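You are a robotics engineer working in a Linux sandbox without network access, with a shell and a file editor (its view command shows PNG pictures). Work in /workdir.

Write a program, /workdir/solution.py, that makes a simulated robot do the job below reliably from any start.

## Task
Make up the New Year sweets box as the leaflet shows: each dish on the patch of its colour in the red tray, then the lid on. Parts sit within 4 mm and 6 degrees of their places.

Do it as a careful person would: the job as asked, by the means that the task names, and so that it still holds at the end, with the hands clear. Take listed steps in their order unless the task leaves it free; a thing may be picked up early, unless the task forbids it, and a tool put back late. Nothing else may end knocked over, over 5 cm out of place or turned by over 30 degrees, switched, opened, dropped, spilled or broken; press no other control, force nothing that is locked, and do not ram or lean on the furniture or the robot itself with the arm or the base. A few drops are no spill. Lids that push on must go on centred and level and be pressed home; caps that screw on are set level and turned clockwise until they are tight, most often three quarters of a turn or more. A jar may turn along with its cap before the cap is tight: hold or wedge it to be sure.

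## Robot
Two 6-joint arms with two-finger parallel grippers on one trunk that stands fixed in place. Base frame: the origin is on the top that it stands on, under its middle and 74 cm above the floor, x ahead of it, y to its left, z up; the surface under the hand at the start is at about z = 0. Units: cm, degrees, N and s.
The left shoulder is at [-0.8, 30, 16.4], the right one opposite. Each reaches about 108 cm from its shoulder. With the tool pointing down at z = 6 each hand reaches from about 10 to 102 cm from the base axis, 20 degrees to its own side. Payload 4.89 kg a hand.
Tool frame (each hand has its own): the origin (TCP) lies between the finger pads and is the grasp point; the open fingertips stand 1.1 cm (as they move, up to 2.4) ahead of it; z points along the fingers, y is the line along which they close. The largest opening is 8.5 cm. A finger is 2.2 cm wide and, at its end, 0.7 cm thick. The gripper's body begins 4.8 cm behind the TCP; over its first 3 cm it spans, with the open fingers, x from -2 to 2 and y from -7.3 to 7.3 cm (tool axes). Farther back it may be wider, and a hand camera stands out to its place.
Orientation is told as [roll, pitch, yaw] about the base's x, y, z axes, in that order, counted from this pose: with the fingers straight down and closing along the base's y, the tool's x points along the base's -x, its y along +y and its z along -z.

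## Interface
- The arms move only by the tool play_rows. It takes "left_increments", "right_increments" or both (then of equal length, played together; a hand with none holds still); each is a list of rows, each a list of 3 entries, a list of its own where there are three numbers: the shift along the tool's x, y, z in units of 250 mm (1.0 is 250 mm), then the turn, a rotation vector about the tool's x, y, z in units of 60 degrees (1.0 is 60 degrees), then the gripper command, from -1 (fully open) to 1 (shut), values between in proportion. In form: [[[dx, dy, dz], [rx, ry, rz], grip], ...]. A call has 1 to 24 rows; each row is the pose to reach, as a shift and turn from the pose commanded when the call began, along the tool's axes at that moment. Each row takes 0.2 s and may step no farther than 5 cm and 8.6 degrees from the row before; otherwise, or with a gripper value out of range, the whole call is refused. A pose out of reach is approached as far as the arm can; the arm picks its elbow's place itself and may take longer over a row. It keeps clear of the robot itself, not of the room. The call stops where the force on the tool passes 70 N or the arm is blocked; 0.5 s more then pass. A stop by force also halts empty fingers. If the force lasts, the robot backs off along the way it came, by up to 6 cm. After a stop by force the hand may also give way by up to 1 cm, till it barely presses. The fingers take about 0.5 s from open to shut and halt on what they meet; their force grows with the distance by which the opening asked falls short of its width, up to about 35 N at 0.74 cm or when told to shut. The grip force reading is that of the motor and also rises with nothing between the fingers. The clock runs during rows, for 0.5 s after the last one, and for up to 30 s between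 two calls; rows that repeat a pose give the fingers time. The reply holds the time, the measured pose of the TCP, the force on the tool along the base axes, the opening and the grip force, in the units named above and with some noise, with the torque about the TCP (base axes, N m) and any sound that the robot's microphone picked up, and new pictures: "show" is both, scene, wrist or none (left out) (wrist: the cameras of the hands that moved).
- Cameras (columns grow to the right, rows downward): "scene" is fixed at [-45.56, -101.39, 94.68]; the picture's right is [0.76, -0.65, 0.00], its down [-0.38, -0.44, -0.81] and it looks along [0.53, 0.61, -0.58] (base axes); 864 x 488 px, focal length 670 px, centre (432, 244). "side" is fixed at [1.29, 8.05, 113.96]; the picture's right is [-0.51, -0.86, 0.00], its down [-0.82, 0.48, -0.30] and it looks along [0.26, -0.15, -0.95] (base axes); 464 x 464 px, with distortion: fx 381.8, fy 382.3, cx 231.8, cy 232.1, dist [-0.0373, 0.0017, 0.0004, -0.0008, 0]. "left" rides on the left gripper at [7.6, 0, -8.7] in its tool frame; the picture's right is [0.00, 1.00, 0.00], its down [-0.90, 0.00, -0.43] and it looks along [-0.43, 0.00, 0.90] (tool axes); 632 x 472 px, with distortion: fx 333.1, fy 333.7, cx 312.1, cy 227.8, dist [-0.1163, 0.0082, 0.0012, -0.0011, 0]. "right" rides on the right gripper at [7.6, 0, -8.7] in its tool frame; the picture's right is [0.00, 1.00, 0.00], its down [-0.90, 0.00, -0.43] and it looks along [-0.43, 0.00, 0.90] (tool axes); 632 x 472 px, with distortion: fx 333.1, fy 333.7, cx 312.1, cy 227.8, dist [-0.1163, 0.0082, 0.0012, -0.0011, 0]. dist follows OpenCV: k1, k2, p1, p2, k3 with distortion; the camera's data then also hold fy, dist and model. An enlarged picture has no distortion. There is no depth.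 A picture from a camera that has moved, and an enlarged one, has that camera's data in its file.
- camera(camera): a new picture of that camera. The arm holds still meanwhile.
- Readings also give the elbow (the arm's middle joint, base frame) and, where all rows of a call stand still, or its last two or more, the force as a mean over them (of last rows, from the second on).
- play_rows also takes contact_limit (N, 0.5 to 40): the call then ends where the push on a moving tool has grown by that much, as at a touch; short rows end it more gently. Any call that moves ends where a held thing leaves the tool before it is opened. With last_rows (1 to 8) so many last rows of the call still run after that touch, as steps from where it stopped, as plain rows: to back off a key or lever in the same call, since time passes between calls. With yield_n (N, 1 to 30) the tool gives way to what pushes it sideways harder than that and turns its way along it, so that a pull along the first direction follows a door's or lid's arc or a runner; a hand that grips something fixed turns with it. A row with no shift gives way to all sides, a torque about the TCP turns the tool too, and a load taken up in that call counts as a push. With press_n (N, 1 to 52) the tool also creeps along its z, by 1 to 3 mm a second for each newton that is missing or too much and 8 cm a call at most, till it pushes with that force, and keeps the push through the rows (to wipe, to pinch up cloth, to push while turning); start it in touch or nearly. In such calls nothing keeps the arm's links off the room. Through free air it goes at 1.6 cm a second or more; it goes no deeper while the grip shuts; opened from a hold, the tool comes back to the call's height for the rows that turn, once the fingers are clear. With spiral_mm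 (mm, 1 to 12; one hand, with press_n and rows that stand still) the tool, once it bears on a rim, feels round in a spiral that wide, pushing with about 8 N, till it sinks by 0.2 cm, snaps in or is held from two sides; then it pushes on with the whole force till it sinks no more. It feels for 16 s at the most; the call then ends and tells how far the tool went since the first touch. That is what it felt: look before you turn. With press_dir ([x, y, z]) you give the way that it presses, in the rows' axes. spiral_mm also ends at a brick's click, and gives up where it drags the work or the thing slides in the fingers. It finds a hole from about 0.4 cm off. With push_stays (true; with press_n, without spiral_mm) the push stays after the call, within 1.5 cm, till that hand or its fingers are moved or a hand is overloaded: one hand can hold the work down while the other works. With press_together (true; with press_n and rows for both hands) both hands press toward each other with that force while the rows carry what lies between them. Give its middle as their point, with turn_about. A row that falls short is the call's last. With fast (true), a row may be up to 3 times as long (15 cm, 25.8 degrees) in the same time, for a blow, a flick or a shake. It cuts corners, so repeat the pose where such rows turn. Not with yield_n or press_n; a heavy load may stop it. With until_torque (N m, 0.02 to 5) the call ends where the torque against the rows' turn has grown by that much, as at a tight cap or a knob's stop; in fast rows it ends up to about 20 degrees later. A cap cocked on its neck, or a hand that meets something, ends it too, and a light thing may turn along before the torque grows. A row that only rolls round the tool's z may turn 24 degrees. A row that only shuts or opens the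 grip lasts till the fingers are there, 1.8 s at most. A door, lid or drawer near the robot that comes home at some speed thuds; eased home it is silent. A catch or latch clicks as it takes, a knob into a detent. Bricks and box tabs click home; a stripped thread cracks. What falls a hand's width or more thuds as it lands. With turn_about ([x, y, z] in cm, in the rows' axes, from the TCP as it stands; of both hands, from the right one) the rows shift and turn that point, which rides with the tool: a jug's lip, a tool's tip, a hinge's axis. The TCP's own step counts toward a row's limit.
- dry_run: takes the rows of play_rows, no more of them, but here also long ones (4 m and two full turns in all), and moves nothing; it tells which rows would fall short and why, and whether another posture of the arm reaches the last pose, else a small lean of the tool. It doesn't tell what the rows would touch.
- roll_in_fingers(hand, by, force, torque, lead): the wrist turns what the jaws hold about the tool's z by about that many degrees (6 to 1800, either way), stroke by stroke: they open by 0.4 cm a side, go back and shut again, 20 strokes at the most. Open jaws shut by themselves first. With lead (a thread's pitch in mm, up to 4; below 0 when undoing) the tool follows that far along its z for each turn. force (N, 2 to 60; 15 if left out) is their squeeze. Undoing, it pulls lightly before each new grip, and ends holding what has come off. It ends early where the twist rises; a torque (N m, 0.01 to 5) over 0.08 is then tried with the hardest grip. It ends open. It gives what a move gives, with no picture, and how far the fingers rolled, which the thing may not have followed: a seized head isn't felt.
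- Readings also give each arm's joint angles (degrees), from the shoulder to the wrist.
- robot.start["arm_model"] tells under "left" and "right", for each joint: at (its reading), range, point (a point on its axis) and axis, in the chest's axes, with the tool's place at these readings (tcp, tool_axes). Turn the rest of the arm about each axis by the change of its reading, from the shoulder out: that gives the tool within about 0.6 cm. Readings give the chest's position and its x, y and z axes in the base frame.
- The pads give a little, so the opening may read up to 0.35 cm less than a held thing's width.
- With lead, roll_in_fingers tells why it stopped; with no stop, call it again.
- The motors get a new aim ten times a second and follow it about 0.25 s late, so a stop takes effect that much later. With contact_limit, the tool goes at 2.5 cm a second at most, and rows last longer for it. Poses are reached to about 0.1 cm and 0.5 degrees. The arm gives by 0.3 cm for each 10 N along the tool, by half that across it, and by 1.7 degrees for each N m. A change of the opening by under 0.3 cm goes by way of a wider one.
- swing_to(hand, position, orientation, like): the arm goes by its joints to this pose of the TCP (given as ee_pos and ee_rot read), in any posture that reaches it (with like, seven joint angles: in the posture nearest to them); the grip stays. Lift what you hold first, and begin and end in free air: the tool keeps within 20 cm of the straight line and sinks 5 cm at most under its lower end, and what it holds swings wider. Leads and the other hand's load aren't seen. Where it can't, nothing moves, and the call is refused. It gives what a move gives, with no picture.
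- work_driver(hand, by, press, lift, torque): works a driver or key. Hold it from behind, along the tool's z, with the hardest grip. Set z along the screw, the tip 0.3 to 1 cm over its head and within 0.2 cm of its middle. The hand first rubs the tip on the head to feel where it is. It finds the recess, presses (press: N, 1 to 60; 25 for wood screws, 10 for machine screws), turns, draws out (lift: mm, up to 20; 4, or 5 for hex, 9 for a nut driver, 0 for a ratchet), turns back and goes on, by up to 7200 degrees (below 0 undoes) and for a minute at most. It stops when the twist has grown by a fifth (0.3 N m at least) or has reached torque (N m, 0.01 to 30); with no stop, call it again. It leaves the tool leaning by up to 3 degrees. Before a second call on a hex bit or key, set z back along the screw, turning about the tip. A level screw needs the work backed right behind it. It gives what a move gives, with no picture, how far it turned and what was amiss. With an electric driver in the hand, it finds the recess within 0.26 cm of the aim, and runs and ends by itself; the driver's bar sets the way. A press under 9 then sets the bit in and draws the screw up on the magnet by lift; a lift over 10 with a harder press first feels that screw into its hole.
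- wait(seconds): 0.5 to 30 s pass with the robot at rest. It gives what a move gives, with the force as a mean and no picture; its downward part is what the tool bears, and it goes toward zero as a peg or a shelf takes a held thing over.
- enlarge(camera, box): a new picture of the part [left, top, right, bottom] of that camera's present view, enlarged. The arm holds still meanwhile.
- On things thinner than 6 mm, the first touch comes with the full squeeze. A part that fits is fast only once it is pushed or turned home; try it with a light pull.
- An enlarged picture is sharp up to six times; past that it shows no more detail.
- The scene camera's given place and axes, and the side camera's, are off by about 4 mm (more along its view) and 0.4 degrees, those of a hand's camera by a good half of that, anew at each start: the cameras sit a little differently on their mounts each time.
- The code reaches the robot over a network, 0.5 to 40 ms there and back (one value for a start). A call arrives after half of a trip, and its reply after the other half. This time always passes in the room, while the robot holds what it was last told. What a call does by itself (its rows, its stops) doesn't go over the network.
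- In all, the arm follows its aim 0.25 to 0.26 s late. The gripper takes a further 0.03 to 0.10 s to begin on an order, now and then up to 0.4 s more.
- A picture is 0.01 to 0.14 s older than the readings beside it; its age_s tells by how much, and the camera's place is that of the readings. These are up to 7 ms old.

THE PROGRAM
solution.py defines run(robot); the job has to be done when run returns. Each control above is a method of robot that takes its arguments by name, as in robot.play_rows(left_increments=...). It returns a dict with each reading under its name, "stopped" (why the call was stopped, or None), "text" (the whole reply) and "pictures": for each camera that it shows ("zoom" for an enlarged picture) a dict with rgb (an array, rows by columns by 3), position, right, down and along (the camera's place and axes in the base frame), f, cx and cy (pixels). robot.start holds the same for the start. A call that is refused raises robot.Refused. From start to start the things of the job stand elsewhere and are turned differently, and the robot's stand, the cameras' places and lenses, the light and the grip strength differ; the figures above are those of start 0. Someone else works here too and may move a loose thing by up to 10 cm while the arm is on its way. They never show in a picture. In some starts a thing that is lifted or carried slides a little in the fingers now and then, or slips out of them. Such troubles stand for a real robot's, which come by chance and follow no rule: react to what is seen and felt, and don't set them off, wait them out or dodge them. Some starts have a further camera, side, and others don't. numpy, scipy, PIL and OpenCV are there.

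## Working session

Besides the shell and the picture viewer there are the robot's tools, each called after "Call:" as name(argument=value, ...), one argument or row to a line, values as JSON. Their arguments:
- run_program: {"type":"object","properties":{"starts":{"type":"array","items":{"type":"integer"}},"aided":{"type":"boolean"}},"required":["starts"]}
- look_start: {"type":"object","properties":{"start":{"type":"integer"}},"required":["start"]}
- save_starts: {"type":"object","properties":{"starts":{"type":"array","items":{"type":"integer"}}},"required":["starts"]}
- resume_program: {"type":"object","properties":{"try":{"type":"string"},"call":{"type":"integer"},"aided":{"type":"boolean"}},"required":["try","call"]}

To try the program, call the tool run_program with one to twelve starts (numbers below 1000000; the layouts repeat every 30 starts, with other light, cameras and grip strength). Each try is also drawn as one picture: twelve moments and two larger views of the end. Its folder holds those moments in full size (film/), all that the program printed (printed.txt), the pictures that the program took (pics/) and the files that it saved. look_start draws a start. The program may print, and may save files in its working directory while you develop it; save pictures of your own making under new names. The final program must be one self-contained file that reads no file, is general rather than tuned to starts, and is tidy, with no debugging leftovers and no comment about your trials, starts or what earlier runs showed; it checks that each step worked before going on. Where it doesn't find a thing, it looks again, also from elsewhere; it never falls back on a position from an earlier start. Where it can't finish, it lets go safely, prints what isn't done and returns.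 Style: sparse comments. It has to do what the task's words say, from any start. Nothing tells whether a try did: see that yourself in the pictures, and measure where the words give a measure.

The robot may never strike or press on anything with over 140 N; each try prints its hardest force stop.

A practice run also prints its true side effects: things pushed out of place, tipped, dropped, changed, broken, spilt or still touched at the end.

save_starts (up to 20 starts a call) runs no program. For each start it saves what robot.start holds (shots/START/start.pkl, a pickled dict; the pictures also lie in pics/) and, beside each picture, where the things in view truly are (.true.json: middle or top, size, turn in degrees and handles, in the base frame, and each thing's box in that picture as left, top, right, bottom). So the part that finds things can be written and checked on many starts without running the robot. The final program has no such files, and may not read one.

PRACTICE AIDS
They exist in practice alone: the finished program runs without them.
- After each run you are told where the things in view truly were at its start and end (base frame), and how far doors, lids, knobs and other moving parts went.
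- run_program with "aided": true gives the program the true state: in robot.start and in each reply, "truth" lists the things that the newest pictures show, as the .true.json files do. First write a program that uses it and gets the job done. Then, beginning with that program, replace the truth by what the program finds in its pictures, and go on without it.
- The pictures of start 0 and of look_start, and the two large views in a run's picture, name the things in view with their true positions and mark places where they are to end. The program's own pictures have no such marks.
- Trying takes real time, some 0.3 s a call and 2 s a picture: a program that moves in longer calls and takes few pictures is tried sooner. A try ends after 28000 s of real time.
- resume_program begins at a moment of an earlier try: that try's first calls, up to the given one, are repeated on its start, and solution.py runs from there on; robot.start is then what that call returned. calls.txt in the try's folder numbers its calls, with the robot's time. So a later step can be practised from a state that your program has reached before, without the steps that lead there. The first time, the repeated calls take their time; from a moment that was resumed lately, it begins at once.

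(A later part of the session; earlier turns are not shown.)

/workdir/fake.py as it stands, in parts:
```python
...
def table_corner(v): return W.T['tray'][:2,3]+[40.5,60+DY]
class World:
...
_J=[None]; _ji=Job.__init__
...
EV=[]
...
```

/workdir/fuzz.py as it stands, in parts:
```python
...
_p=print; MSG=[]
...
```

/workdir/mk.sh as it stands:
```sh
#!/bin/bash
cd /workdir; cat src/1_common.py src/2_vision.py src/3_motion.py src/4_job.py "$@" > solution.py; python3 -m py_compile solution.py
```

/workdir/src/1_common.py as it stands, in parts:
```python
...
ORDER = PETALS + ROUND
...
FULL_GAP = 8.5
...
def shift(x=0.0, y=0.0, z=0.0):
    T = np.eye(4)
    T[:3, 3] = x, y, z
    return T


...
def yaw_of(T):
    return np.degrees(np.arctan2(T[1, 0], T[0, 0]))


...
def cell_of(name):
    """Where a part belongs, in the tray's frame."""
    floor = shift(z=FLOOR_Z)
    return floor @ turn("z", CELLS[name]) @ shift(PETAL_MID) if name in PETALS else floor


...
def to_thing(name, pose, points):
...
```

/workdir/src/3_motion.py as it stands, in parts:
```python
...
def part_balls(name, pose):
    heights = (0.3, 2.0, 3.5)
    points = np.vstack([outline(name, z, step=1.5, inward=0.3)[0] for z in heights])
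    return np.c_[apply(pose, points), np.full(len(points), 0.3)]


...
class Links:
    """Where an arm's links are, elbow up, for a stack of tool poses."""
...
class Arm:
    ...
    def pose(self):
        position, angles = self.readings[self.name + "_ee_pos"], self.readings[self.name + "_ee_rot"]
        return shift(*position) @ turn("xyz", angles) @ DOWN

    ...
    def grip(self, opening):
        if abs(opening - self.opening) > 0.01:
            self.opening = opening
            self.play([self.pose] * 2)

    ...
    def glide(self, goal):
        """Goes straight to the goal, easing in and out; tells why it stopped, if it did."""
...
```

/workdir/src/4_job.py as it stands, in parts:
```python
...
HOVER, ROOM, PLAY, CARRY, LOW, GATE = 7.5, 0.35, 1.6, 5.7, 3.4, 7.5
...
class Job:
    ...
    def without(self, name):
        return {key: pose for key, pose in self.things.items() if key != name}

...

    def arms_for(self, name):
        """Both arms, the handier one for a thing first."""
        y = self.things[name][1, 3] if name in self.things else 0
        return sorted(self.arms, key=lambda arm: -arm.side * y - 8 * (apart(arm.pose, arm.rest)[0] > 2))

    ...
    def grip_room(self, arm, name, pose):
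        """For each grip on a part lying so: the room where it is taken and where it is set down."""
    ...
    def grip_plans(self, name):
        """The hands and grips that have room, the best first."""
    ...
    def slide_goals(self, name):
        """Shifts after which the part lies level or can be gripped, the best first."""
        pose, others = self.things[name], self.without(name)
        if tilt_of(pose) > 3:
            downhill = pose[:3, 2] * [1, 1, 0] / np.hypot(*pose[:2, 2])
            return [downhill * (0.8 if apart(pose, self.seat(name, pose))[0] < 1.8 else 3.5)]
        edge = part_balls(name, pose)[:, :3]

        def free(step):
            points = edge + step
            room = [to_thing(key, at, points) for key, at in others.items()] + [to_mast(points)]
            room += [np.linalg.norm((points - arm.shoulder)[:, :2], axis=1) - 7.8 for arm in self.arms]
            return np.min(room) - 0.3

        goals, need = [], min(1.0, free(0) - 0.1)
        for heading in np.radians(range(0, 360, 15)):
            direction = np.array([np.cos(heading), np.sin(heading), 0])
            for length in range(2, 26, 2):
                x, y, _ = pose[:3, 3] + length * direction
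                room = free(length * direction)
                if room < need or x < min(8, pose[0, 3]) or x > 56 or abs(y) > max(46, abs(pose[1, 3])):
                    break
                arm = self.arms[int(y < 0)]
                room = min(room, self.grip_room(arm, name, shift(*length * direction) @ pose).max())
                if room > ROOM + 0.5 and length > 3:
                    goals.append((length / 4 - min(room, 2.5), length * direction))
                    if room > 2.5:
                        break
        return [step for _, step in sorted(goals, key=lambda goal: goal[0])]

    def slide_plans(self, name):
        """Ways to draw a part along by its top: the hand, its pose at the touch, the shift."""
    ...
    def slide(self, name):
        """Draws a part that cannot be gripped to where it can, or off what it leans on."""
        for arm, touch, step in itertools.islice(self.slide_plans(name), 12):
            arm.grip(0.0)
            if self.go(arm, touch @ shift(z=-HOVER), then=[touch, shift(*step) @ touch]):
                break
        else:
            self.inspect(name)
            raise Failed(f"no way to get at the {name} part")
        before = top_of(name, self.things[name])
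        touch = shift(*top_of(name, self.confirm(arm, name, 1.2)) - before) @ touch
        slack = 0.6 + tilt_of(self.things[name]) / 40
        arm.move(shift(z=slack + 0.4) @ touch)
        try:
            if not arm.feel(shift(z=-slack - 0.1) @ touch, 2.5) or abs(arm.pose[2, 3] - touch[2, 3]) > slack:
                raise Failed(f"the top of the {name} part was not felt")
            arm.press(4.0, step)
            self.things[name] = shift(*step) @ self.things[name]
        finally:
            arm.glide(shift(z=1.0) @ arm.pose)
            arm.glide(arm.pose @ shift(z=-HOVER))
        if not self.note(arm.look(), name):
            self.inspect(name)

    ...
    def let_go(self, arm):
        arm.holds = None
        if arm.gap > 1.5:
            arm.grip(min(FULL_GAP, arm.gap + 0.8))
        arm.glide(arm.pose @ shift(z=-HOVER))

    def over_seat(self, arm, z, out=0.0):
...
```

```bash
cd /workdir && cat src/1_common.py && cat fuzz.py && cat fake.py && cat chk.py
```

```text
"""Makes up the New Year sweets box: five petal dishes, the centre dish, the lid.

Lengths are in cm. Poses are 4x4 matrices in the base frame; a part's frame has its
origin in its underside, and a petal's x axis points away from the tray's centre.
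"""
import collections
import functools
import itertools

import cv2
import numpy as np
from scipy.spatial.distance import cdist
from scipy.spatial.transform import Rotation

PETALS = ("purple", "yellow", "pink", "blue", "green")
ROUND = ("centre", "lid")
ORDER = PETALS + ROUND
CELLS = {"pink": 0, "yellow": 72, "green": 144, "blue": -144, "purple": -72}

DISH_H, RIM_W, CENTRE_R = 3.8, 0.27, 2.9
PETAL_IN, PETAL_MID, PETAL_OUT, PETAL_INSET = 3.47, 6.0, 8.8, 0.3
HALF_CELL = np.radians(36)
TRAY_R, FLOOR_Z, DIVIDER_Z, WALL_R, WALL_Z = 10.3, 0.6, 1.4, 9.25, 2.2
LID_R, LID_H, DISC_R, DISC_Z, KNOB_R, KNOB_Z = 9.8, 4.4, 2.02, 4.8, 1.35, 7.2
CARD_W, CARD_D, CARD_H, CARD_SLOPE = 42.0, 19.3, 26.5, 0.5

DOWN = np.diag([-1.0, 1.0, -1.0, 1.0])
FULL_GAP = 8.5
CAMERA_AT, CAMERA_RAY = np.array([7.6, 0, -8.7]), np.array([-0.2, 0, 0.98])


class Failed(Exception):
    """A step did not work out; it may be tried anew."""


def shift(x=0.0, y=0.0, z=0.0):
    T = np.eye(4)
    T[:3, 3] = x, y, z
    return T


def turn(axes, degrees):
    T = np.eye(4)
    T[:3, :3] = Rotation.from_euler(axes, degrees, degrees=True).as_matrix()
    return T


def twist(v):
    """Pose from a shift and a rotation vector in degrees; a stack of them from a stack."""
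    v = np.asarray(v, float)
    T = np.zeros(v.shape[:-1] + (4, 4))
    T[..., :3, :3] = Rotation.from_rotvec(v[..., 3:], degrees=True).as_matrix()
    T[..., :3, 3], T[..., 3, 3] = v[..., :3], 1
    return T


def towards(a, b, most=180):
    """The turn that brings one direction towards another, by so many degrees at most."""
    axis = np.cross(a, b)
    sine = np.linalg.norm(axis) + 1e-9
    return twist([0, 0, 0, *axis / sine * min(most, np.degrees(np.arctan2(sine, np.dot(a, b))))])


def apply(T, points):
    """The points moved by a pose, or by each of a stack of poses."""
    origin = T[:3, 3] if T.ndim == 2 else T[:, None, :3, 3]
    return np.asarray(points, float) @ np.swapaxes(T[..., :3, :3], -1, -2) + origin


def wrap(degrees):
    return (degrees + 180) % 360 - 180


def yaw_of(T):
    return np.degrees(np.arctan2(T[1, 0], T[0, 0]))


def tilt_of(T):
    return np.degrees(np.arccos(np.clip(T[2, 2], -1, 1)))


def apart(A, B):
    """Distance and angle between two poses."""
    angle = Rotation.from_matrix(A[:3, :3].T @ B[:3, :3]).magnitude()
    return np.linalg.norm(A[:3, 3] - B[:3, 3]), np.degrees(angle)


def at_height(T, z):
    return shift(z=z - T[2, 3]) @ T


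def turned_like(T, other):
    """The same pose of a round thing, turned about its own axis to match the other."""
    return T @ turn("z", yaw_of(np.linalg.inv(T) @ other))


def to_segment(points, a, b):
    d = b - a
    t = np.clip(((points - a) * d).sum(-1) / (d * d).sum(-1), 0, 1)
    return np.linalg.norm(points - a - t[..., None] * d, axis=-1)


def tip_reach(gap):
    """How far the fingertips stand ahead of the TCP."""
    return float(np.interp(gap, [0, 2.5, 4.2, 5.6, 6.8, 8.5], [2.37, 2.4, 2.25, 1.97, 1.66, 1.08]))


def circle(radius, z, count):
    """Points and outward normals."""
    a = np.arange(count) * 2 * np.pi / count
    normals = np.stack([np.cos(a), np.sin(a), 0 * a], 1)
    return radius * normals + [0, 0, z], normals


def sector(inner, outer, inset, z, step, trim=0.0):
    """Points and outward normals round a fifth of a ring, its sides moved in by inset."""
    points, normals = [], []
    for radius, sign in ((inner, -1), (outer, 1)):
        half = HALF_CELL - np.arcsin(inset / radius) - trim / radius
        a = np.linspace(-half, half, int(2 * half * radius / step) + 2)
        out = np.stack([np.cos(a), np.sin(a), 0 * a], 1)
        points.append(radius * out)
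        normals.append(sign * out)
    for sign in (-1, 1):
        along = np.array([np.cos(HALF_CELL), sign * np.sin(HALF_CELL), 0])
        out = np.array([-np.sin(HALF_CELL), sign * np.cos(HALF_CELL), 0])
        r = np.linspace(inner + trim, outer - trim, int((outer - inner) / step) + 2)
        points.append(r[:, None] * along - inset * out)
        normals.append(np.tile(out, (len(r), 1)))
    return np.vstack(points) + [0, 0, z], np.vstack(normals)


@functools.cache
def outline(name, z, step=0.4, inward=0.0, trim=0.0):
    """Points and outward normals round a part, in its own frame."""
    if name in PETALS:
        points, normals = sector(PETAL_IN + inward, PETAL_OUT - inward,
                                 PETAL_INSET + inward, z, step, trim)
        return points - [PETAL_MID, 0, 0], normals
    radius = (CENTRE_R if name == "centre" else LID_R) - inward
    return circle(radius, z, int(2 * np.pi * radius / step))


def cell_of(name):
    """Where a part belongs, in the tray's frame."""
    floor = shift(z=FLOOR_Z)
    return floor @ turn("z", CELLS[name]) @ shift(PETAL_MID) if name in PETALS else floor


def to_solid(*outside):
    """Distance to a body, from the distances to its faces."""
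    outside = np.array(outside)
    return np.linalg.norm(np.maximum(outside, 0), axis=0) + np.minimum(outside.max(0), 0)


def to_thing(name, pose, points):
    x, y, z = np.moveaxis(apply(np.linalg.inv(pose), points), -1, 0)
    r, ends = np.hypot(x, y), np.maximum(z - DISH_H, -z)
    if name in PETALS:
        x = x + PETAL_MID
        r = np.hypot(x, y)
        side = np.abs(y) * np.cos(HALF_CELL) - x * np.sin(HALF_CELL) + PETAL_INSET
        return to_solid(np.maximum(PETAL_IN - r, side), r - PETAL_OUT, ends)
    if name == "centre":
        return to_solid(r - CENTRE_R, ends)
    if name == "lid":
        return np.minimum(to_solid(r - LID_R, z - LID_H), to_solid(r - 3.0, z - KNOB_Z))
    if name == "tray":
        return np.minimum(to_solid(r - TRAY_R, z - DIVIDER_Z), to_solid(np.abs(r - WALL_R) - 0.4, z - WALL_Z))
    if name == "corner":
        return np.minimum(-x, -y) + 1.5
    face = (CARD_SLOPE * z - x) / np.hypot(1, CARD_SLOPE)
    return to_solid(np.abs(y) - CARD_W / 2, np.maximum(face, z - CARD_H), x - CARD_D) - 1.0
"""fake.py with random slips, moved parts and missed looks"""
import sys,os,traceback
os.environ.setdefault('DY','0')
exec(open('fake.py').read().split("if __name__=='__main__':")[0])
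def free(n,T):
    e=part_balls(n,T)[:,:3]; c=W.T['tray'][:2,3]
    r=[to_thing(m,P,e).min() for m,P in W.T.items() if m!=n]+[to_mast(e).min()]+[np.hypot(e[:,0]-6,e[:,1]-y).min()-7.8 for y in(-42,42)]
    return min(r)>0.5 and e[:,0].min()>-5 and e[:,0].max()<c[0]+41 and np.abs(e[:,1]-c[1]).max()<59
_pr=World.play_rows
def pr(s,**k):
    h='left' if 'left_increments' in k else 'right'; key=h+'_increments'; rows=k[key]
    if h in s.held and len(k)==1 and len(rows)>4 and R.random()<0.25:
        cut=R.integers(1,len(rows)); P0=shift(*s.rd[h+'_ee_pos'])@turn('xyz',s.rd[h+'_ee_rot'])@DOWN; n,H=s.held[h]
        T=at_height(P0@twist(np.r_[np.array(rows[cut][0])*25,np.array(rows[cut][1])*60])@H,0)
        if free(n,T): s.T[n]=T; del s.held[h]; s.rd[h+'_finger_gap']=0; EV.append('(slip)')
    elif not s.held and len(k)==1 and len(rows)>2 and _J[0].arms[0].berth is not None and s.calls>35 and R.random()<0.05 and _J[0].left():
        n=_J[0].left()[0]; a=R.uniform(0,7); d=R.uniform(3,10); T=shift(d*np.cos(a),d*np.sin(a))@s.T[n]
        if s.T[n][2,3]<0.3 and free(n,T): s.T[n]=T; EV.append('(mv)')
    r=_pr(s,**k)
    if r['stopped'] and 'blocked' in r['stopped']: BAD.append('BLOCK '+'/'.join(f.name for f in traceback.extract_stack()[-6:-2]))
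    return r
World.play_rows=pr
_find=find
def find(name,v,things,closely=False):
    if closely and name==BLIND and any(f.name=='confirm' for f in traceback.extract_stack()[-3:]): return None
    return _find(name,v,things,closely)
_p=print; MSG=[]
def print(*a): MSG.append(str(a[0]))
for k in eval(sys.argv[1]):
    R=np.random.default_rng(k); W=World(k%30); EV.clear(); MSG.clear(); BAD=[]; BLIND=ORDER[R.integers(7)]
    try: run(W)
    except Exception: BAD.append(traceback.format_exc()[-700:]); MSG.append('CRASH')
    ok=MSG[-1].startswith('The sweets')
    _p(k,k%30,'OK' if ok else 'FAIL','wall %.1f'%W.minroom,'calls',W.calls,BAD or '',dict(collections.Counter(m for m in MSG[:-1] if 'slipped' not in m and 'not where' not in m)) or '','' if ok else (MSG[-1],W.T[_J[0].left()[0]][:2,3],''.join(EV)[-150:]),flush=True)
"""kinematic stand-in: checks the planning logic on the saved layouts"""
import sys,pickle,time
for f in ('1_common.py','3_motion.py','4_job.py'): exec(compile(open('src/'+f).read(),f,'exec'))
_s=open('src/stub_vision.py').read(); exec(_s[:_s.index('class View')])
_s=open('src/2_vision.py').read(); exec(_s[_s.index('def upright'):_s.index('def best_of')]); exec(_s[_s.index('def pivot_of'):_s.index('def search')])
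from lay2 import L
np.set_printoptions(precision=1,suppress=True,linewidth=200)
class View:
    def __init__(s,hand,pic,tool,gap,mount): s.hand=hand; s.tool=tool; s.eye=apply(tool,CAMERA_AT)
def find(name,v,things,closely=False):
    T=W.T[name]; p=apply(np.linalg.inv(v.tool),T[:3,3]+[0,0,3.8])-CAMERA_AT
    z=p@[-.43,0,.9]; u,w=p[1]/z*333,p@[-.9,0,-.43]/z*333
    return T.copy() if z>0 and abs(u)<290 and -210<w<(170 if abs(u)<110 else 60) else None
def fit_held(name,v,guess,things): return guess
def refine(name,v,pose,sig,things): return pose,2
def freedom(n): return None
def find_askew(n,V,near,th): return W.T[n].copy()
def with_tray_at(pose,things): return things|{'tray':pose}
def fit_mounts(views,tray): return {k:np.zeros(6) for k in ('left','right')},tray,1
def find_leaflet(views): return W.T['leaflet'],2
import os
DY=float(os.environ.get('DY',-1.5)); BERTH=float(os.environ.get('BERTH',0))
def table_corner(v): return W.T['tray'][:2,3]+[40.5,60+DY]
class World:
    class Refused(Exception): pass
    def __init__(s,k):
        s.start=pickle.load(open(f'shots/{k}/start.pkl','rb')); s.T={}; s.held={}; s.rd=dict(s.start); s.calls=0; s.t=0; s.exp=[0,0]; s.minroom=9
        for n in TRUE_NAME:
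            T,_=true_pose(n,list(L[k].values())); s.T[n]=T if T is not None else shift(32,2 if k!=20 else -3) if k!=17 else shift(32,12)
    def camera(s,camera): return {'pictures':{camera:None}}
    def dry_run(s,**k): return {'text':''}
    def play_rows(s,**k):
        h='left' if 'left_increments' in k else 'right'; rows=k[h+'_increments']; s.calls+=1; s.t+=0.5+0.2*len(rows)
        P0=shift(*s.rd[h+'_ee_pos'])@turn('xyz',s.rd[h+'_ee_rot'])@DOWN; last=P0; stop=None
        assert len(rows)<=24
        for r in rows:
            P=P0@twist(np.r_[np.array(r[0])*25,np.array(r[1])*60]); d,a=apart(last,P)
            assert d<=5 and a<=8.6,(d,a)
            if h=='left' and Links(_J[0].arms[0],P[None]).balls[0,:,1].max()>s.T['tray'][1,3]+57: P=last; stop='the arm was blocked'; break
            if h in s.held:
                n,H=s.held[h]; s.T[n]=P@H
                if np.linalg.norm((s.T[n]-s.T['tray'])[:2,3])>1 or n in PETALS:
                    for m in ORDER+('tray',):
                        if m!=n and to_thing(m,s.T[m],apply(at_height(s.T[n],0),outline(n,1.0,1.0,0.6)[0])).min()<0: s.exp[m=='tray']+=np.linalg.norm((P-last)[:2,3])
                if 'contact_limit' in k or 'press_n' in k:
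                    fl=0.6*(np.linalg.norm((s.T[n]-s.T['tray'])[:2,3])<9)
                    if s.T[n][2,3]<fl: P=shift(z=fl-s.T[n][2,3])@P; s.T[n]=P@H; stop='touch'
            elif s.rd[h+'_finger_gap']<0.1 and ('contact_limit' in k or 'press_n' in k):
                tip=apply(P,lowest_tip(P)); n=min(ORDER,key=lambda n:np.linalg.norm(s.T[n][:2,3]-tip[:2]))
                if tip[2]<3.8: P=shift(z=3.8-tip[2])@P; stop='touch'
                if 'press_n' in k: s.T[n]=shift(*(P-last)[:2,3]*0.75)@s.T[n]
            last=P
            if h=='left': s.minroom=min(s.minroom,s.T['tray'][1,3]+57-Links(_J[0].arms[0],P[None]).balls[0,:,1].max())
        gap=4.25*(1-rows[-1][2])
        if gap<0.1:
            for n in ORDER:
                if h not in s.held and s.rd[h+'_finger_gap']>1 and np.linalg.norm(apply(s.T[n],grips_of(n)[0][:3,3])-P[:3,3])<0.5: s.held[h]=n,np.linalg.inv(P)@s.T[n]
            if h in s.held: gap=width_of(s.held[h][0])
        elif h in s.held:
            n=s.held.pop(h)[0]; s.T[n]=upright(n,s.T[n],s.T)
        s.rd[h+'_ee_pos']=P[:3,3]; s.rd[h+'_ee_rot']=Rotation.from_matrix((P@DOWN)[:3,:3]).as_euler('xyz',degrees=True); s.rd[h+'_finger_gap']=gap
        return dict(s.rd,stopped=stop)
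_J=[None]; _ji=Job.__init__
def ji(s,r): _ji(s,r); _J[0]=s
Job.__init__=ji
EV=[]
def wrapm(c,n,f):
    o=getattr(c,n)
    def g(self,*a,**k):
        t=time.time(); r=o(self,*a,**k); f(self,a,k,r,time.time()-t); return r
    setattr(c,n,g)
wrapm(Job,'slide',lambda s,a,k,r,t:EV.append('S'))
wrapm(Job,'pick',lambda s,a,k,r,t:EV.append(' '+a[0][:2]+':'+r.name[0] if r else ' -'))
wrapm(Job,'go',lambda s,a,k,r,t:EV.append(('' if r else '!')+('g' if r and a[0].holds in PETALS and len(k.get('then',()))>1 else '')+(f'[{t:.0f}s]' if t>1.5 else '')))
_vr=Job.views_round
def vr(s,*a):
    for v in _vr(s,*a): EV.append('v'+v.hand[0]); yield v
Job.views_round=vr
wrapm(Job,'inspect',lambda s,a,k,r,t:EV.append('I'))
wrapm(Job,'calibrate',lambda s,a,k,r,t:setattr(s.arms[0],'berth',BERTH))
if __name__=='__main__':
  for k in (map(int,sys.argv[1:]) if sys.argv[1:] else range(30)):
    W=World(k); EV.clear(); t0=time.time(); print(k,end=' ')
    run(W); print('   ',''.join(EV),'| calls',W.calls,'t %.0f'%W.t,'over dishes %.0f tray %.0f'%tuple(W.exp),'wall %.1f'%W.minroom,flush=True)
"""end truth (x,y,turn of pink,yellow,green,blue,purple; x,y of centre, lid) against the places"""
import numpy as np
def chk(k,ty,*v,tx=32):
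    P=np.array(v[:5],float); a=np.radians([0,72,144,-144,-72])
    d=np.hypot(P[:,0]-tx-5.87*np.cos(a),P[:,1]-ty-5.87*np.sin(a))
    print(k,'petals %.1f mm %.0f deg'%(10*d.max(),np.abs(P[:,2]-np.degrees(a)).max()),'centre %.1f mm lid %.1f mm'%tuple(10*np.hypot(x-tx,y-ty) for x,y in v[5:]))
```

```bash
cd /workdir && python3 - <<'E'
p='src/4_job.py'; s=open(p).read()
s=s.replace('''            arm.glide(shift(z=1.0) @ arm.pose)
            arm.glide(arm.pose @ shift(z=-HOVER))
''','''            arm.glide(shift(z=1.0) @ arm.pose)
            self.draw_back(arm)
''')
s=s.replace('''            arm.grip(min(FULL_GAP, arm.gap + 0.8))
        arm.glide(arm.pose @ shift(z=-HOVER))
''','''            arm.grip(min(FULL_GAP, arm.gap + 0.8))
        self.draw_back(arm)
''')
s=s.replace('''    def arms_for(self, name):
''','''    def draw_back(self, arm):
        """Backs the hand out along its fingers, as far as the walls leave room for the elbow."""
        poses = np.array([arm.pose @ shift(z=-z) for z in np.linspace(0.5, HOVER, 8)])
        links = Links(arm, poses)
        room = (to_thing("corner", self.things["corner"], links.balls) - links.radii).min(1) - arm.berth
        arm.glide(poses[np.minimum.accumulate(room) >= min(-0.3, room[0])][-1])

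    def arms_for(self, name):
''')
open(p,'w').write(s)
E
export OMP_NUM_THREADS=1 OPENBLAS_NUM_THREADS=1
(timeout 500 python3 fuzz.py "[8,98,38,68,128,158,0,30,60,90,120,150,188,218,248,278]" > /tmp/f1.txt 2>&1 &)
timeout 500 python3 fake.py > /tmp/f2.txt 2>&1; sleep 5; cat /tmp/f1.txt; grep -c 'made up' /tmp/f2.txt; grep -o 'wall [-0-9.]*' /tmp/f2.txt | sort -k2 -n | head -5
```

```text
8 8 OK wall 1.4 calls 207   
98 8 OK wall 1.4 calls 315  {'the fingers did not get round the pink part': 1} 
38 8 OK wall 2.1 calls 222   
68 8 OK wall 1.9 calls 272   
128 8 OK wall 2.1 calls 282   
158 8 OK wall 2.1 calls 257   
0 0 OK wall 1.9 calls 216   
30 0 OK wall 1.9 calls 213   
60 0 OK wall 1.9 calls 313   
90 0 OK wall 2.1 calls 265   
120 0 OK wall 2.1 calls 172   
150 0 OK wall 2.1 calls 199  {'the fingers did not get round the lid part': 1} 
188 8 OK wall 1.4 calls 276   
218 8 OK wall 2.1 calls 277  {'the fingers did not get round the green part': 1} 
248 8 OK wall 2.1 calls 201   
278 8 OK wall 1.4 calls 260  {'the fingers did not get round the blue part': 1} 
30
wall 2.5
wall 3.1
wall 3.2
wall 3.3
wall 3.3
```

```bash
cd /workdir && export OMP_NUM_THREADS=1 OPENBLAS_NUM_THREADS=1
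(timeout 540 python3 fuzz.py "range(300,330)" > /tmp/f1.txt 2>&1 &)
timeout 540 python3 fuzz.py "range(330,360)" > /tmp/f2.txt 2>&1; sleep 20; cat /tmp/f1.txt /tmp/f2.txt | cut -c1-260
```

```text
300 0 OK wall 1.9 calls 221  {'the fingers did not get round the centre part': 1} 
301 1 OK wall 2.3 calls 227   
302 2 OK wall 2.3 calls 239   
303 3 OK wall 9.0 calls 245   
304 4 OK wall 9.0 calls 298  {'the fingers did not get round the green part': 1} 
305 5 OK wall 5.8 calls 192  {'the fingers did not get round the yellow part': 1} 
306 6 OK wall 3.1 calls 279   
307 7 OK wall 3.6 calls 207   
308 8 OK wall 2.1 calls 258  {'the fingers did not get round the blue part': 1, 'the fingers did not get round the lid part': 1} 
309 9 OK wall 3.0 calls 211   
310 10 OK wall 2.0 calls 298   
311 11 OK wall 5.5 calls 224   
312 12 OK wall 9.0 calls 196   
313 13 OK wall 2.8 calls 263  {'the fingers did not get round the pink part': 1} 
314 14 OK wall 3.0 calls 268   
315 15 OK wall 9.0 calls 274  {'the fingers did not get round the green part': 1, 'the fingers did not get round the lid part': 1} 
316 16 OK wall 2.6 calls 200   
317 17 OK wall 9.0 calls 194   
318 18 OK wall 3.7 calls 289   
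319 19 OK wall 1.3 calls 294  {'the fingers did not get round the yellow part': 2} 
320 20 OK wall 2.9 calls 266  {'the fingers did not get round the green part': 1} 
321 21 OK wall 9.0 calls 177  {'the fingers did not get round the centre part': 1} 
322 22 OK wall 6.2 calls 187  {'the fingers did not get round the pink part': 1} 
323 23 OK wall 3.6 calls 231   
324 24 OK wall 6.8 calls 248   
325 25 OK wall 2.5 calls 205   
326 26 OK wall 1.5 calls 281   
327 27 OK wall 4.1 calls 292  {'the fingers did not get round the green part': 1} 
328 28 OK wall 2.2 calls 263   
329 29 OK wall 2.4 calls 224   
330 0 OK wall 1.4 calls 193   
331 1 OK wall 2.6 calls 216   
332 2 OK wall 2.2 calls 374  {'the fingers did not get round the pink part': 2, 'no way to the tray with the pink part': 1} 
333 3 FAIL wall 9.0 calls 178  {'the fingers did not get round the centre part': 1, 'no way to get at the centre part': 12} ('Not done: centre, lid', array([65.6, 29.5]), ' pu:lg ye:rgII pi:r(slip)IvrvrvrII pi:rg -S bl:r(slip)Ivrvrvr bl:rg gr:lg(mv) -I -I -I -
334 4 OK wall 9.0 calls 239   
335 5 OK wall 5.0 calls 256   
336 6 OK wall 3.1 calls 304  {'the fingers did not get round the pink part': 1} 
337 7 OK wall 3.4 calls 250   
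338 8 OK wall 2.1 calls 184   
339 9 OK wall 3.0 calls 262   
340 10 OK wall 2.0 calls 255   
341 11 OK wall 5.5 calls 228   
342 12 OK wall 9.0 calls 223   
343 13 OK wall 2.6 calls 328   
344 14 OK wall 3.0 calls 250  {'the fingers did not get round the yellow part': 1} 
345 15 OK wall 8.6 calls 243   
346 16 OK wall 2.6 calls 185   
347 17 OK wall 9.0 calls 200   
348 18 OK wall 3.8 calls 250   
349 19 OK wall 2.5 calls 270   
350 20 OK wall 3.5 calls 323  {'the fingers did not get round the pink part': 2} 
351 21 OK wall 7.8 calls 230   
352 22 OK wall 6.2 calls 190   
353 23 OK wall 3.6 calls 336  {'the fingers did not get round the yellow part': 2} 
354 24 OK wall 6.5 calls 226   
355 25 OK wall 2.5 calls 262   
356 26 OK wall 1.5 calls 261   
357 27 OK wall 2.0 calls 429  {'the fingers did not get round the purple part': 1, 'the fingers did not get round the green part': 1} 
358 28 OK wall 2.3 calls 177   
359 29 OK wall 2.4 calls 224   
```

```bash
cd /workdir && export OMP_NUM_THREADS=1 OPENBLAS_NUM_THREADS=1
cat > t60.py <<'E'
import sys
sys.argv=['x','[333]']
exec(open('fuzz.py').read())
J=_J[0]
W0=World(3)
_p({n:(T[:2,3].round(1).tolist(),round(yaw_of(T))) for n,T in W0.T.items()})
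_p({n:T[:2,3].round(1).tolist() for n,T in J.things.items()})
_p(''.join(EV))
e=part_balls('centre',J.things['centre'])[:,:3]
_p({k:round(to_thing(k,T,e).min(),1) for k,T in J.without('centre').items()})
for a in J.arms: _p(J.grip_room(a,'centre',J.things['centre']))
_p(J.slide_goals('centre'))
E
python3 t60.py
```

```text
333 3 FAIL wall 9.0 calls 178  {'the fingers did not get round the centre part': 1, 'no way to get at the centre part': 12} ('Not done: centre, lid', array([65.6, 29.5]), ' pu:lg ye:rgII pi:r(slip)IvrvrvrII pi:rg -S bl:r(slip)Ivrvrvr bl:rg gr:lg(mv) -I -I -I -I -I -I -I -I -I -I -I -I')
{'purple': ([24.3, 22.7], -101), 'yellow': ([22.7, 32.4], -99), 'pink': ([26.7, -16.4], -170), 'blue': ([19.4, -27.7], -101), 'green': ([41.7, 22.7], 83), 'centre': ([56.1, 30.9], 0), 'lid': ([42.5, -24.0], 0), 'tray': ([32.0, 2.0], 0), 'leaflet': ([52.8, 2.0], 0)}
{'corner': [72.5, 62.0], 'tray': [32.0, 2.0], 'green': [27.1, 5.5], 'centre': [65.6, 29.5], 'purple': [33.9, -3.7], 'yellow': [33.9, 7.7], 'pink': [38.0, 2.0], 'lid': [42.5, -24.0], 'blue': [27.1, -1.5], 'leaflet': [52.8, 2.0]}
 pu:lg ye:rgII pi:r(slip)IvrvrvrII pi:rg -S bl:r(slip)Ivrvrvr bl:rg gr:lg(mv) -I -I -I -I -I -I -I -I -I -I -I -I
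{'corner': np.float64(5.8), 'tray': np.float64(30.5), 'green': np.float64(49.8), 'purple': np.float64(51.0), 'yellow': np.float64(32.0), 'pink': np.float64(32.1), 'lid': np.float64(45.9), 'blue': np.float64(41.1), 'leaflet': np.float64(3.0)}
[-4.5 -4.3 -3.5 -2.3 -1.  -1.5 -2.  -1.5 -1.  -0.2  0.1  0.1  0.1  0.1  0.1 -0.2 -1.  -1.5 -1.7 -1.5 -1.  -2.3 -3.5 -4.3]
[-4.5 -4.4 -4.4 -4.4 -4.4 -4.4 -4.4 -4.4 -4.4 -4.4 -4.4 -4.4 -4.4 -4.4 -4.4 -4.4 -4.4 -4.4 -4.4 -4.4 -4.4 -4.4 -4.4 -4.4]
[]
```

```bash
cd /workdir && export OMP_NUM_THREADS=1 OPENBLAS_NUM_THREADS=1
python3 - <<'E'
p='src/4_job.py'; s=open(p).read()
old='''                x, y, _ = pose[:3, 3] + length * direction
                room = free(length * direction)
                if room < need or x < min(8, pose[0, 3]) or x > 56 or abs(y) > max(46, abs(pose[1, 3])):
                    break
                arm = self.arms[int(y < 0)]
'''
new='''                spot = pose[:2, 3] + length * direction[:2]
                room = free(length * direction)
                if room < need or (spot < least).any() or (spot > most).any():
                    break
                arm = self.arms[int(spot[1] < 0)]
'''
assert old in s
s=s.replace(old,new)
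old='''        goals, need = [], min(1.0, free(0) - 0.1)
'''
new='''        goals, need = [], min(1.0, free(0) - 0.1)
        least, most = np.minimum(pose[:2, 3] - 0.1, (8, -46)), np.maximum(pose[:2, 3] + 0.1, (56, 46))
'''
assert old in s
s=s.replace(old,new)
open(p,'w').write(s)
E
python3 fuzz.py "[333]"
cat > t61.py <<'E'
import sys,os
os.environ['DY']='-1'
ks=eval(sys.argv[1]); sys.argv=['x','[]']
exec(open('fuzz.py').read())
tot=bad=sl=0
for k in ks:
    W=World(k); J=Job(W); T0=dict(W.T)
    for i,n in enumerate(ORDER):
        for a in range(0,360,45):
            W.T=dict(T0)
            for m in ORDER[:i]: W.T[m]=W.T['tray']@cell_of(m)
            T=shift(10*np.cos(np.radians(a)),10*np.sin(np.radians(a)))@T0[n]
            if not free(n,T): continue
            W.T[n]=T; J.things=dict(W.T,corner=shift(*table_corner(None))); J.done=set(ORDER[:i]); tot+=1
            if J.grip_plans(n): continue
            sl+=1
            if next(J.slide_plans(n),None) is None:
                bad+=1; e=part_balls(n,T)[:,:3]
                near=min((round(float(to_thing(m,P,e).min()),1),m) for m,P in J.without(n).items())
                _p(k,n,T[:2,3].round(0),'goals',len(J.slide_goals(n)),'room %.1f'%max(J.grip_room(x,n,T).max() for x in J.arms),near,flush=True)
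_p(tot,sl,bad)
E
(timeout 560 python3 t61.py "range(0,15)" > /tmp/f1.txt 2>&1 &)
timeout 560 python3 t61.py "range(15,30)" > /tmp/f2.txt 2>&1; sleep 15; cat /tmp/f1.txt /tmp/f2.txt
```

```text
333 3 OK wall 6.4 calls 223  {'the fingers did not get round the centre part': 1} 
6 purple [28. 29.] goals 0 room 0.1 (2.5, 'green')
10 purple [ 4. 29.] goals 0 room -11.3 (20.2, 'corner')
10 purple [21. 22.] goals 0 room 0.1 (4.4, 'green')
616 163 3
29 yellow [31. 36.] goals 0 room 0.2 (1.3, 'green')
614 189 1
```

```bash
cd /workdir && ./mk.sh && python3 -c "import solution" && awk 'length>120' solution.py | wc -l && (python3 -m pyflakes solution.py 2>&1 | head) ; grep -n -i -E "open\(|pickle|truth|debug|trial|start [0-9]" solution.py; rm -rf src_old9; cp -r src src_old9; md5sum solution.py; wc -l solution.py
```

```text
0
python3.13: No module named pyflakes
422:    """The pose near the starts whose colours fit the pictures best, by ever finer random trials."""
73e48dd82c230a79dbceeec9d1548800  solution.py
1661 solution.py
```

Call:
run_program(
  starts=[189,168,188,210,153,154,155,157],
)

```text
start 189: the program ran to its end; ended at 415 s after 291 calls; force stops 0; side effects: none; picture: runs/039_start189/film.png
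truly, at the start (base frame, cm): pink petal dish middle [29.2, -21.9, 1.9], turned 78.0 degrees; yellow petal dish middle [4.8, 17.8, 1.9], turned -76.0 degrees; green petal dish middle [56.4, 34.0, 1.9], turned 124.0 degrees; blue petal dish middle [21.8, -35.2, 1.9], turned 129.0 degrees; purple petal dish middle [29.0, 20.7, 1.9], turned 150.0 degrees; round centre dish middle [42.1, 41.8, 1.9], turned -32.0 degrees; gift tray lid middle [51.9, -32.3, 3.6], turned -90.0 degrees; leaflet middle [60.7, 2.4, 13.3], turned -89.0 degrees
truly, at the end (base frame, cm): pink petal dish middle [37.8, 1.9, 2.5], turned 0.0 degrees; yellow petal dish middle [33.8, 7.5, 2.5], turned 72.0 degrees; green petal dish middle [27.2, 5.4, 2.5], turned 145.0 degrees; blue petal dish middle [27.3, -1.5, 2.5], turned -144.0 degrees; purple petal dish middle [33.8, -3.5, 2.5], turned -72.0 degrees; round centre dish middle [32.0, 2.0, 2.5], turned -28.0 degrees; gift tray lid middle [32.2, 1.9, 4.2], turned -90.0 degrees
the centre part is not where it had been seen
The sweets box is made up.

start 168: the program ran to its end; ended at 416 s after 296 calls; force stops 0; side effects: none; picture: runs/039_start168/film.png
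truly, at the start (base frame, cm): pink petal dish middle [12.1, -10.4, 1.9], turned -72.0 degrees; yellow petal dish middle [21.6, 35.7, 1.9], turned 91.0 degrees; green petal dish middle [32.2, 24.1, 1.9], turned -132.0 degrees; blue petal dish middle [17.0, -22.9, 1.9], turned 16.0 degrees; purple petal dish middle [16.7, 21.5, 1.9], turned -115.0 degrees; round centre dish middle [60.4, 34.6, 1.9], turned -149.0 degrees; gift tray lid middle [40.6, -29.3, 3.6], turned -84.0 degrees; leaflet middle [62.4, 2.0, 13.3], turned -90.0 degrees; round gift tray middle [32.0, 2.0, 1.1], turned -90.0 degrees
truly, at the end (base frame, cm): pink petal dish middle [37.9, 1.9, 2.5], turned 0.0 degrees; yellow petal dish middle [33.8, 7.6, 2.5], turned 72.0 degrees; green petal dish middle [27.3, 5.3, 2.5], turned 144.0 degrees; blue petal dish middle [27.2, -1.4, 2.5], turned -144.0 degrees; purple petal dish middle [33.9, -3.6, 2.5], turned -72.0 degrees; round centre dish middle [31.9, 2.0, 2.5], turned -151.0 degrees; gift tray lid middle [32.1, 1.9, 4.2], turned -84.0 degrees
The sweets box is made up.

start 188: the program ran to its end; ended at 406 s after 290 calls; force stops 0; side effects: none; picture: runs/039_start188/film.png
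truly, at the start (base frame, cm): pink petal dish middle [12.5, -25.1, 1.9], turned -16.0 degrees; yellow petal dish middle [23.5, 22.1, 1.9], turned 155.0 degrees; green petal dish middle [37.9, 11.5, 1.9], turned -104.0 degrees; blue petal dish middle [19.9, -42.9, 1.9], turned -172.0 degrees; purple petal dish middle [48.5, 22.6, 1.9], turned -44.0 degrees; round centre dish middle [32.7, 36.9, 1.9], turned -136.0 degrees; gift tray lid middle [41.9, -31.7, 3.6], turned -88.0 degrees; leaflet middle [62.4, -8.0, 13.3], turned -90.0 degrees; matcha biscuit pack middle [34.2, -85.9, 1.1], turned -84.0 degrees; matcha biscuit pack middle [45.3, -85.8, 1.1], turned -99.0 degrees; strawberry biscuit pack middle [23.6, -85.6, 1.1], turned -79.0 degrees; round gift tray middle [32.0, -8.0, 1.1], turned -90.0 degrees
truly, at the end (base frame, cm): pink petal dish middle [37.7, -7.9, 2.5], turned 0.0 degrees; yellow petal dish middle [33.9, -2.4, 2.5], turned 72.0 degrees; green petal dish middle [27.2, -4.5, 2.5], turned 144.0 degrees; blue petal dish middle [27.2, -11.4, 2.5], turned -144.0 degrees; purple petal dish middle [33.8, -13.5, 2.5], turned -72.0 degrees; round centre dish middle [31.9, -7.9, 2.5], turned -136.0 degrees; gift tray lid middle [32.0, -8.0, 4.2], turned -88.0 degrees
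The sweets box is made up.

start 210: the program ran to its end; ended at 578 s after 416 calls; force stops 0; side effects: none; picture: runs/039_start210/film.png
truly, at the start (base frame, cm): pink petal dish middle [13.9, -16.7, 1.9], turned -17.0 degrees; yellow petal dish middle [22.3, 25.6, 1.9], turned -102.0 degrees; green petal dish middle [36.3, 9.9, 1.9], turned 163.0 degrees; blue petal dish middle [20.6, -30.6, 1.9], turned -98.0 degrees; purple petal dish middle [11.8, 6.2, 1.9], turned -99.0 degrees; round centre dish middle [43.2, 25.6, 1.9], turned 164.0 degrees; gift tray lid middle [37.4, -35.1, 3.6], turned 0.0 degrees; leaflet middle [62.4, -8.0, 13.3], turned -90.0 degrees; round gift tray middle [32.0, -8.0, 1.1], turned -90.0 degrees
truly, at the end (base frame, cm): pink petal dish middle [37.8, -7.9, 2.5], turned 0.0 degrees; yellow petal dish middle [33.8, -2.4, 2.5], turned 72.0 degrees; green petal dish middle [27.2, -4.6, 2.5], turned 145.0 degrees; blue petal dish middle [27.4, -11.5, 2.5], turned -144.0 degrees; purple petal dish middle [33.9, -13.5, 2.5], turned -72.0 degrees; round centre dish middle [32.0, -8.0, 2.5], turned 170.0 degrees; gift tray lid middle [32.2, -8.0, 4.2], turned -1.0 degrees
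the pink part has slipped from the fingers
the pink part has slipped from the fingers
the green part has slipped from the fingers
the lid part has slipped from the fingers
The sweets box is made up.

start 153: the program ran to its end; ended at 415 s after 306 calls; force stops 0; side effects: none; picture: runs/039_start153/film.png
truly, at the start (base frame, cm): pink petal dish middle [26.8, -16.4, 1.9], turned -170.0 degrees; yellow petal dish middle [22.7, 32.5, 1.9], turned -99.0 degrees; green petal dish middle [41.7, 22.6, 1.9], turned 83.0 degrees; blue petal dish middle [19.4, -27.6, 1.9], turned -101.0 degrees; purple petal dish middle [24.3, 22.8, 1.9], turned -101.0 degrees; round centre dish middle [56.1, 30.9, 1.9], turned -161.0 degrees; gift tray lid middle [42.5, -24.0, 3.6], turned -90.0 degrees; leaflet middle [62.4, 2.0, 13.3], turned -90.0 degrees; round gift tray middle [32.0, 2.0, 1.1], turned -90.0 degrees
truly, at the end (base frame, cm): pink petal dish middle [37.9, 2.1, 2.5], turned 0.0 degrees; yellow petal dish middle [33.8, 7.6, 2.5], turned 72.0 degrees; green petal dish middle [27.3, 5.4, 2.5], turned 145.0 degrees; blue petal dish middle [27.4, -1.5, 2.5], turned -144.0 degrees; purple petal dish middle [33.8, -3.5, 2.5], turned -72.0 degrees; round centre dish middle [32.0, 2.1, 2.5], turned -163.0 degrees; gift tray lid middle [32.1, 1.9, 4.2], turned -90.0 degrees
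the blue part has slipped from the fingers
The sweets box is made up.

start 154: the program ran to its end; ended at 408 s after 297 calls; force stops 0; side effects: none; picture: runs/039_start154/film.png
truly, at the start (base frame, cm): pink petal dish middle [10.0, -21.8, 1.9], turned -11.0 degrees; yellow petal dish middle [35.1, 47.0, 1.9], turned 85.0 degrees; green petal dish middle [36.7, 26.6, 1.9], turned -125.0 degrees; blue petal dish middle [29.5, -23.9, 1.9], turned -111.0 degrees; purple petal dish middle [17.5, 26.7, 1.9], turned -49.0 degrees; round centre dish middle [46.6, 38.0, 1.9], turned 4.0 degrees; gift tray lid middle [49.8, -26.1, 3.6], turned 5.0 degrees; leaflet middle [59.6, 8.6, 13.3], turned -85.0 degrees; round gift tray middle [32.0, 7.0, 1.1], turned -90.0 degrees
truly, at the end (base frame, cm): pink petal dish middle [37.8, 7.0, 2.5], turned 0.0 degrees; yellow petal dish middle [33.8, 12.6, 2.5], turned 72.0 degrees; green petal dish middle [27.2, 10.4, 2.5], turned 144.0 degrees; blue petal dish middle [27.3, 3.5, 2.5], turned -143.0 degrees; purple petal dish middle [33.8, 1.4, 2.5], turned -72.0 degrees; round centre dish middle [31.9, 6.9, 2.5], turned 6.0 degrees; gift tray lid middle [32.0, 6.9, 4.2], turned 5.0 degrees
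The sweets box is made up.

start 155: the program ran to its end; ended at 1698 s after 881 calls; force stops 0; side effects: none; picture: runs/039_start155/film.png
truly, at the start (base frame, cm): pink petal dish middle [16.3, -16.5, 1.9], turned -130.0 degrees; yellow petal dish middle [21.1, 37.2, 1.9], turned 129.0 degrees; green petal dish middle [42.6, 20.6, 1.9], turned -30.0 degrees; blue petal dish middle [18.6, -28.8, 1.9], turned 55.0 degrees; purple petal dish middle [13.5, 10.6, 1.9], turned 34.0 degrees; round centre dish middle [39.7, 39.2, 1.9], turned -71.0 degrees; gift tray lid middle [40.7, -25.2, 3.6], turned -98.0 degrees; leaflet middle [62.4, 2.0, 13.3], turned -90.0 degrees; round gift tray middle [32.0, 2.0, 1.1], turned -90.0 degrees
truly, at the end (base frame, cm): pink petal dish middle [47.1, 2.2, 1.9], turned 2.0 degrees; yellow petal dish middle [32.9, 7.6, 2.5], turned 72.0 degrees; green petal dish middle [42.6, 20.6, 1.9], turned -30.0 degrees; blue petal dish middle [18.6, -28.8, 1.9], turned 55.0 degrees; purple petal dish middle [32.7, -3.6, 2.5], turned -73.0 degrees; round centre dish middle [39.7, 39.2, 1.9], turned -71.0 degrees; gift tray lid middle [40.7, -25.2, 3.6], turned -98.0 degrees
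the purple part is not where it had been seen
the pink part is not where it had been seen
the pink part has slipped from the fingers
the fingers did not get round the pink part
the fingers did not get round the pink part
the right arm stopped: stopped in row 3 (right hand): the held thing left the tool; the commanded pose is now the measured one
the pink part has slipped from the fingers
the fingers did not get round the pink part
the pink part has slipped from the fingers
the fingers did not get round the pink part
the fingers did not get round the pink part
the fingers did not get round the pink part
the pink part does not go down into its place
the fingers did not get round the pink part
the pink part does not go down into its place
the fingers did not get round the pink part
Not done: pink, blue, green, centre, lid

start 157: the program ran to its end; ended at 419 s after 299 calls; force stops 0; side effects: none; picture: runs/039_start157/film.png
truly, at the start (base frame, cm): pink petal dish middle [22.0, -18.8, 1.9], turned -78.0 degrees; yellow petal dish middle [23.1, 27.4, 1.9], turned -23.0 degrees; green petal dish middle [40.3, 27.1, 1.9], turned 21.0 degrees; blue petal dish middle [23.6, -33.3, 1.9], turned 103.0 degrees; purple petal dish middle [21.2, 47.2, 1.9], turned 71.0 degrees; round centre dish middle [50.9, 34.0, 1.9], turned 65.0 degrees; gift tray lid middle [50.6, -33.6, 3.6], turned -61.0 degrees; leaflet middle [60.1, 6.2, 13.3], turned -91.0 degrees; round gift tray middle [32.0, 2.0, 1.1], turned -90.0 degrees
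truly, at the end (base frame, cm): pink petal dish middle [37.8, 2.1, 2.5], turned 0.0 degrees; yellow petal dish middle [33.8, 7.6, 2.5], turned 71.0 degrees; green petal dish middle [27.2, 5.5, 2.5], turned 144.0 degrees; blue petal dish middle [27.3, -1.5, 2.5], turned -144.0 degrees; purple petal dish middle [33.7, -3.6, 2.5], turned -72.0 degrees; round centre dish middle [32.0, 2.0, 2.5], turned 67.0 degrees; gift tray lid middle [32.1, 2.0, 4.2], turned -61.0 degrees
the blue part is not where it had been seen
The sweets box is made up.
```

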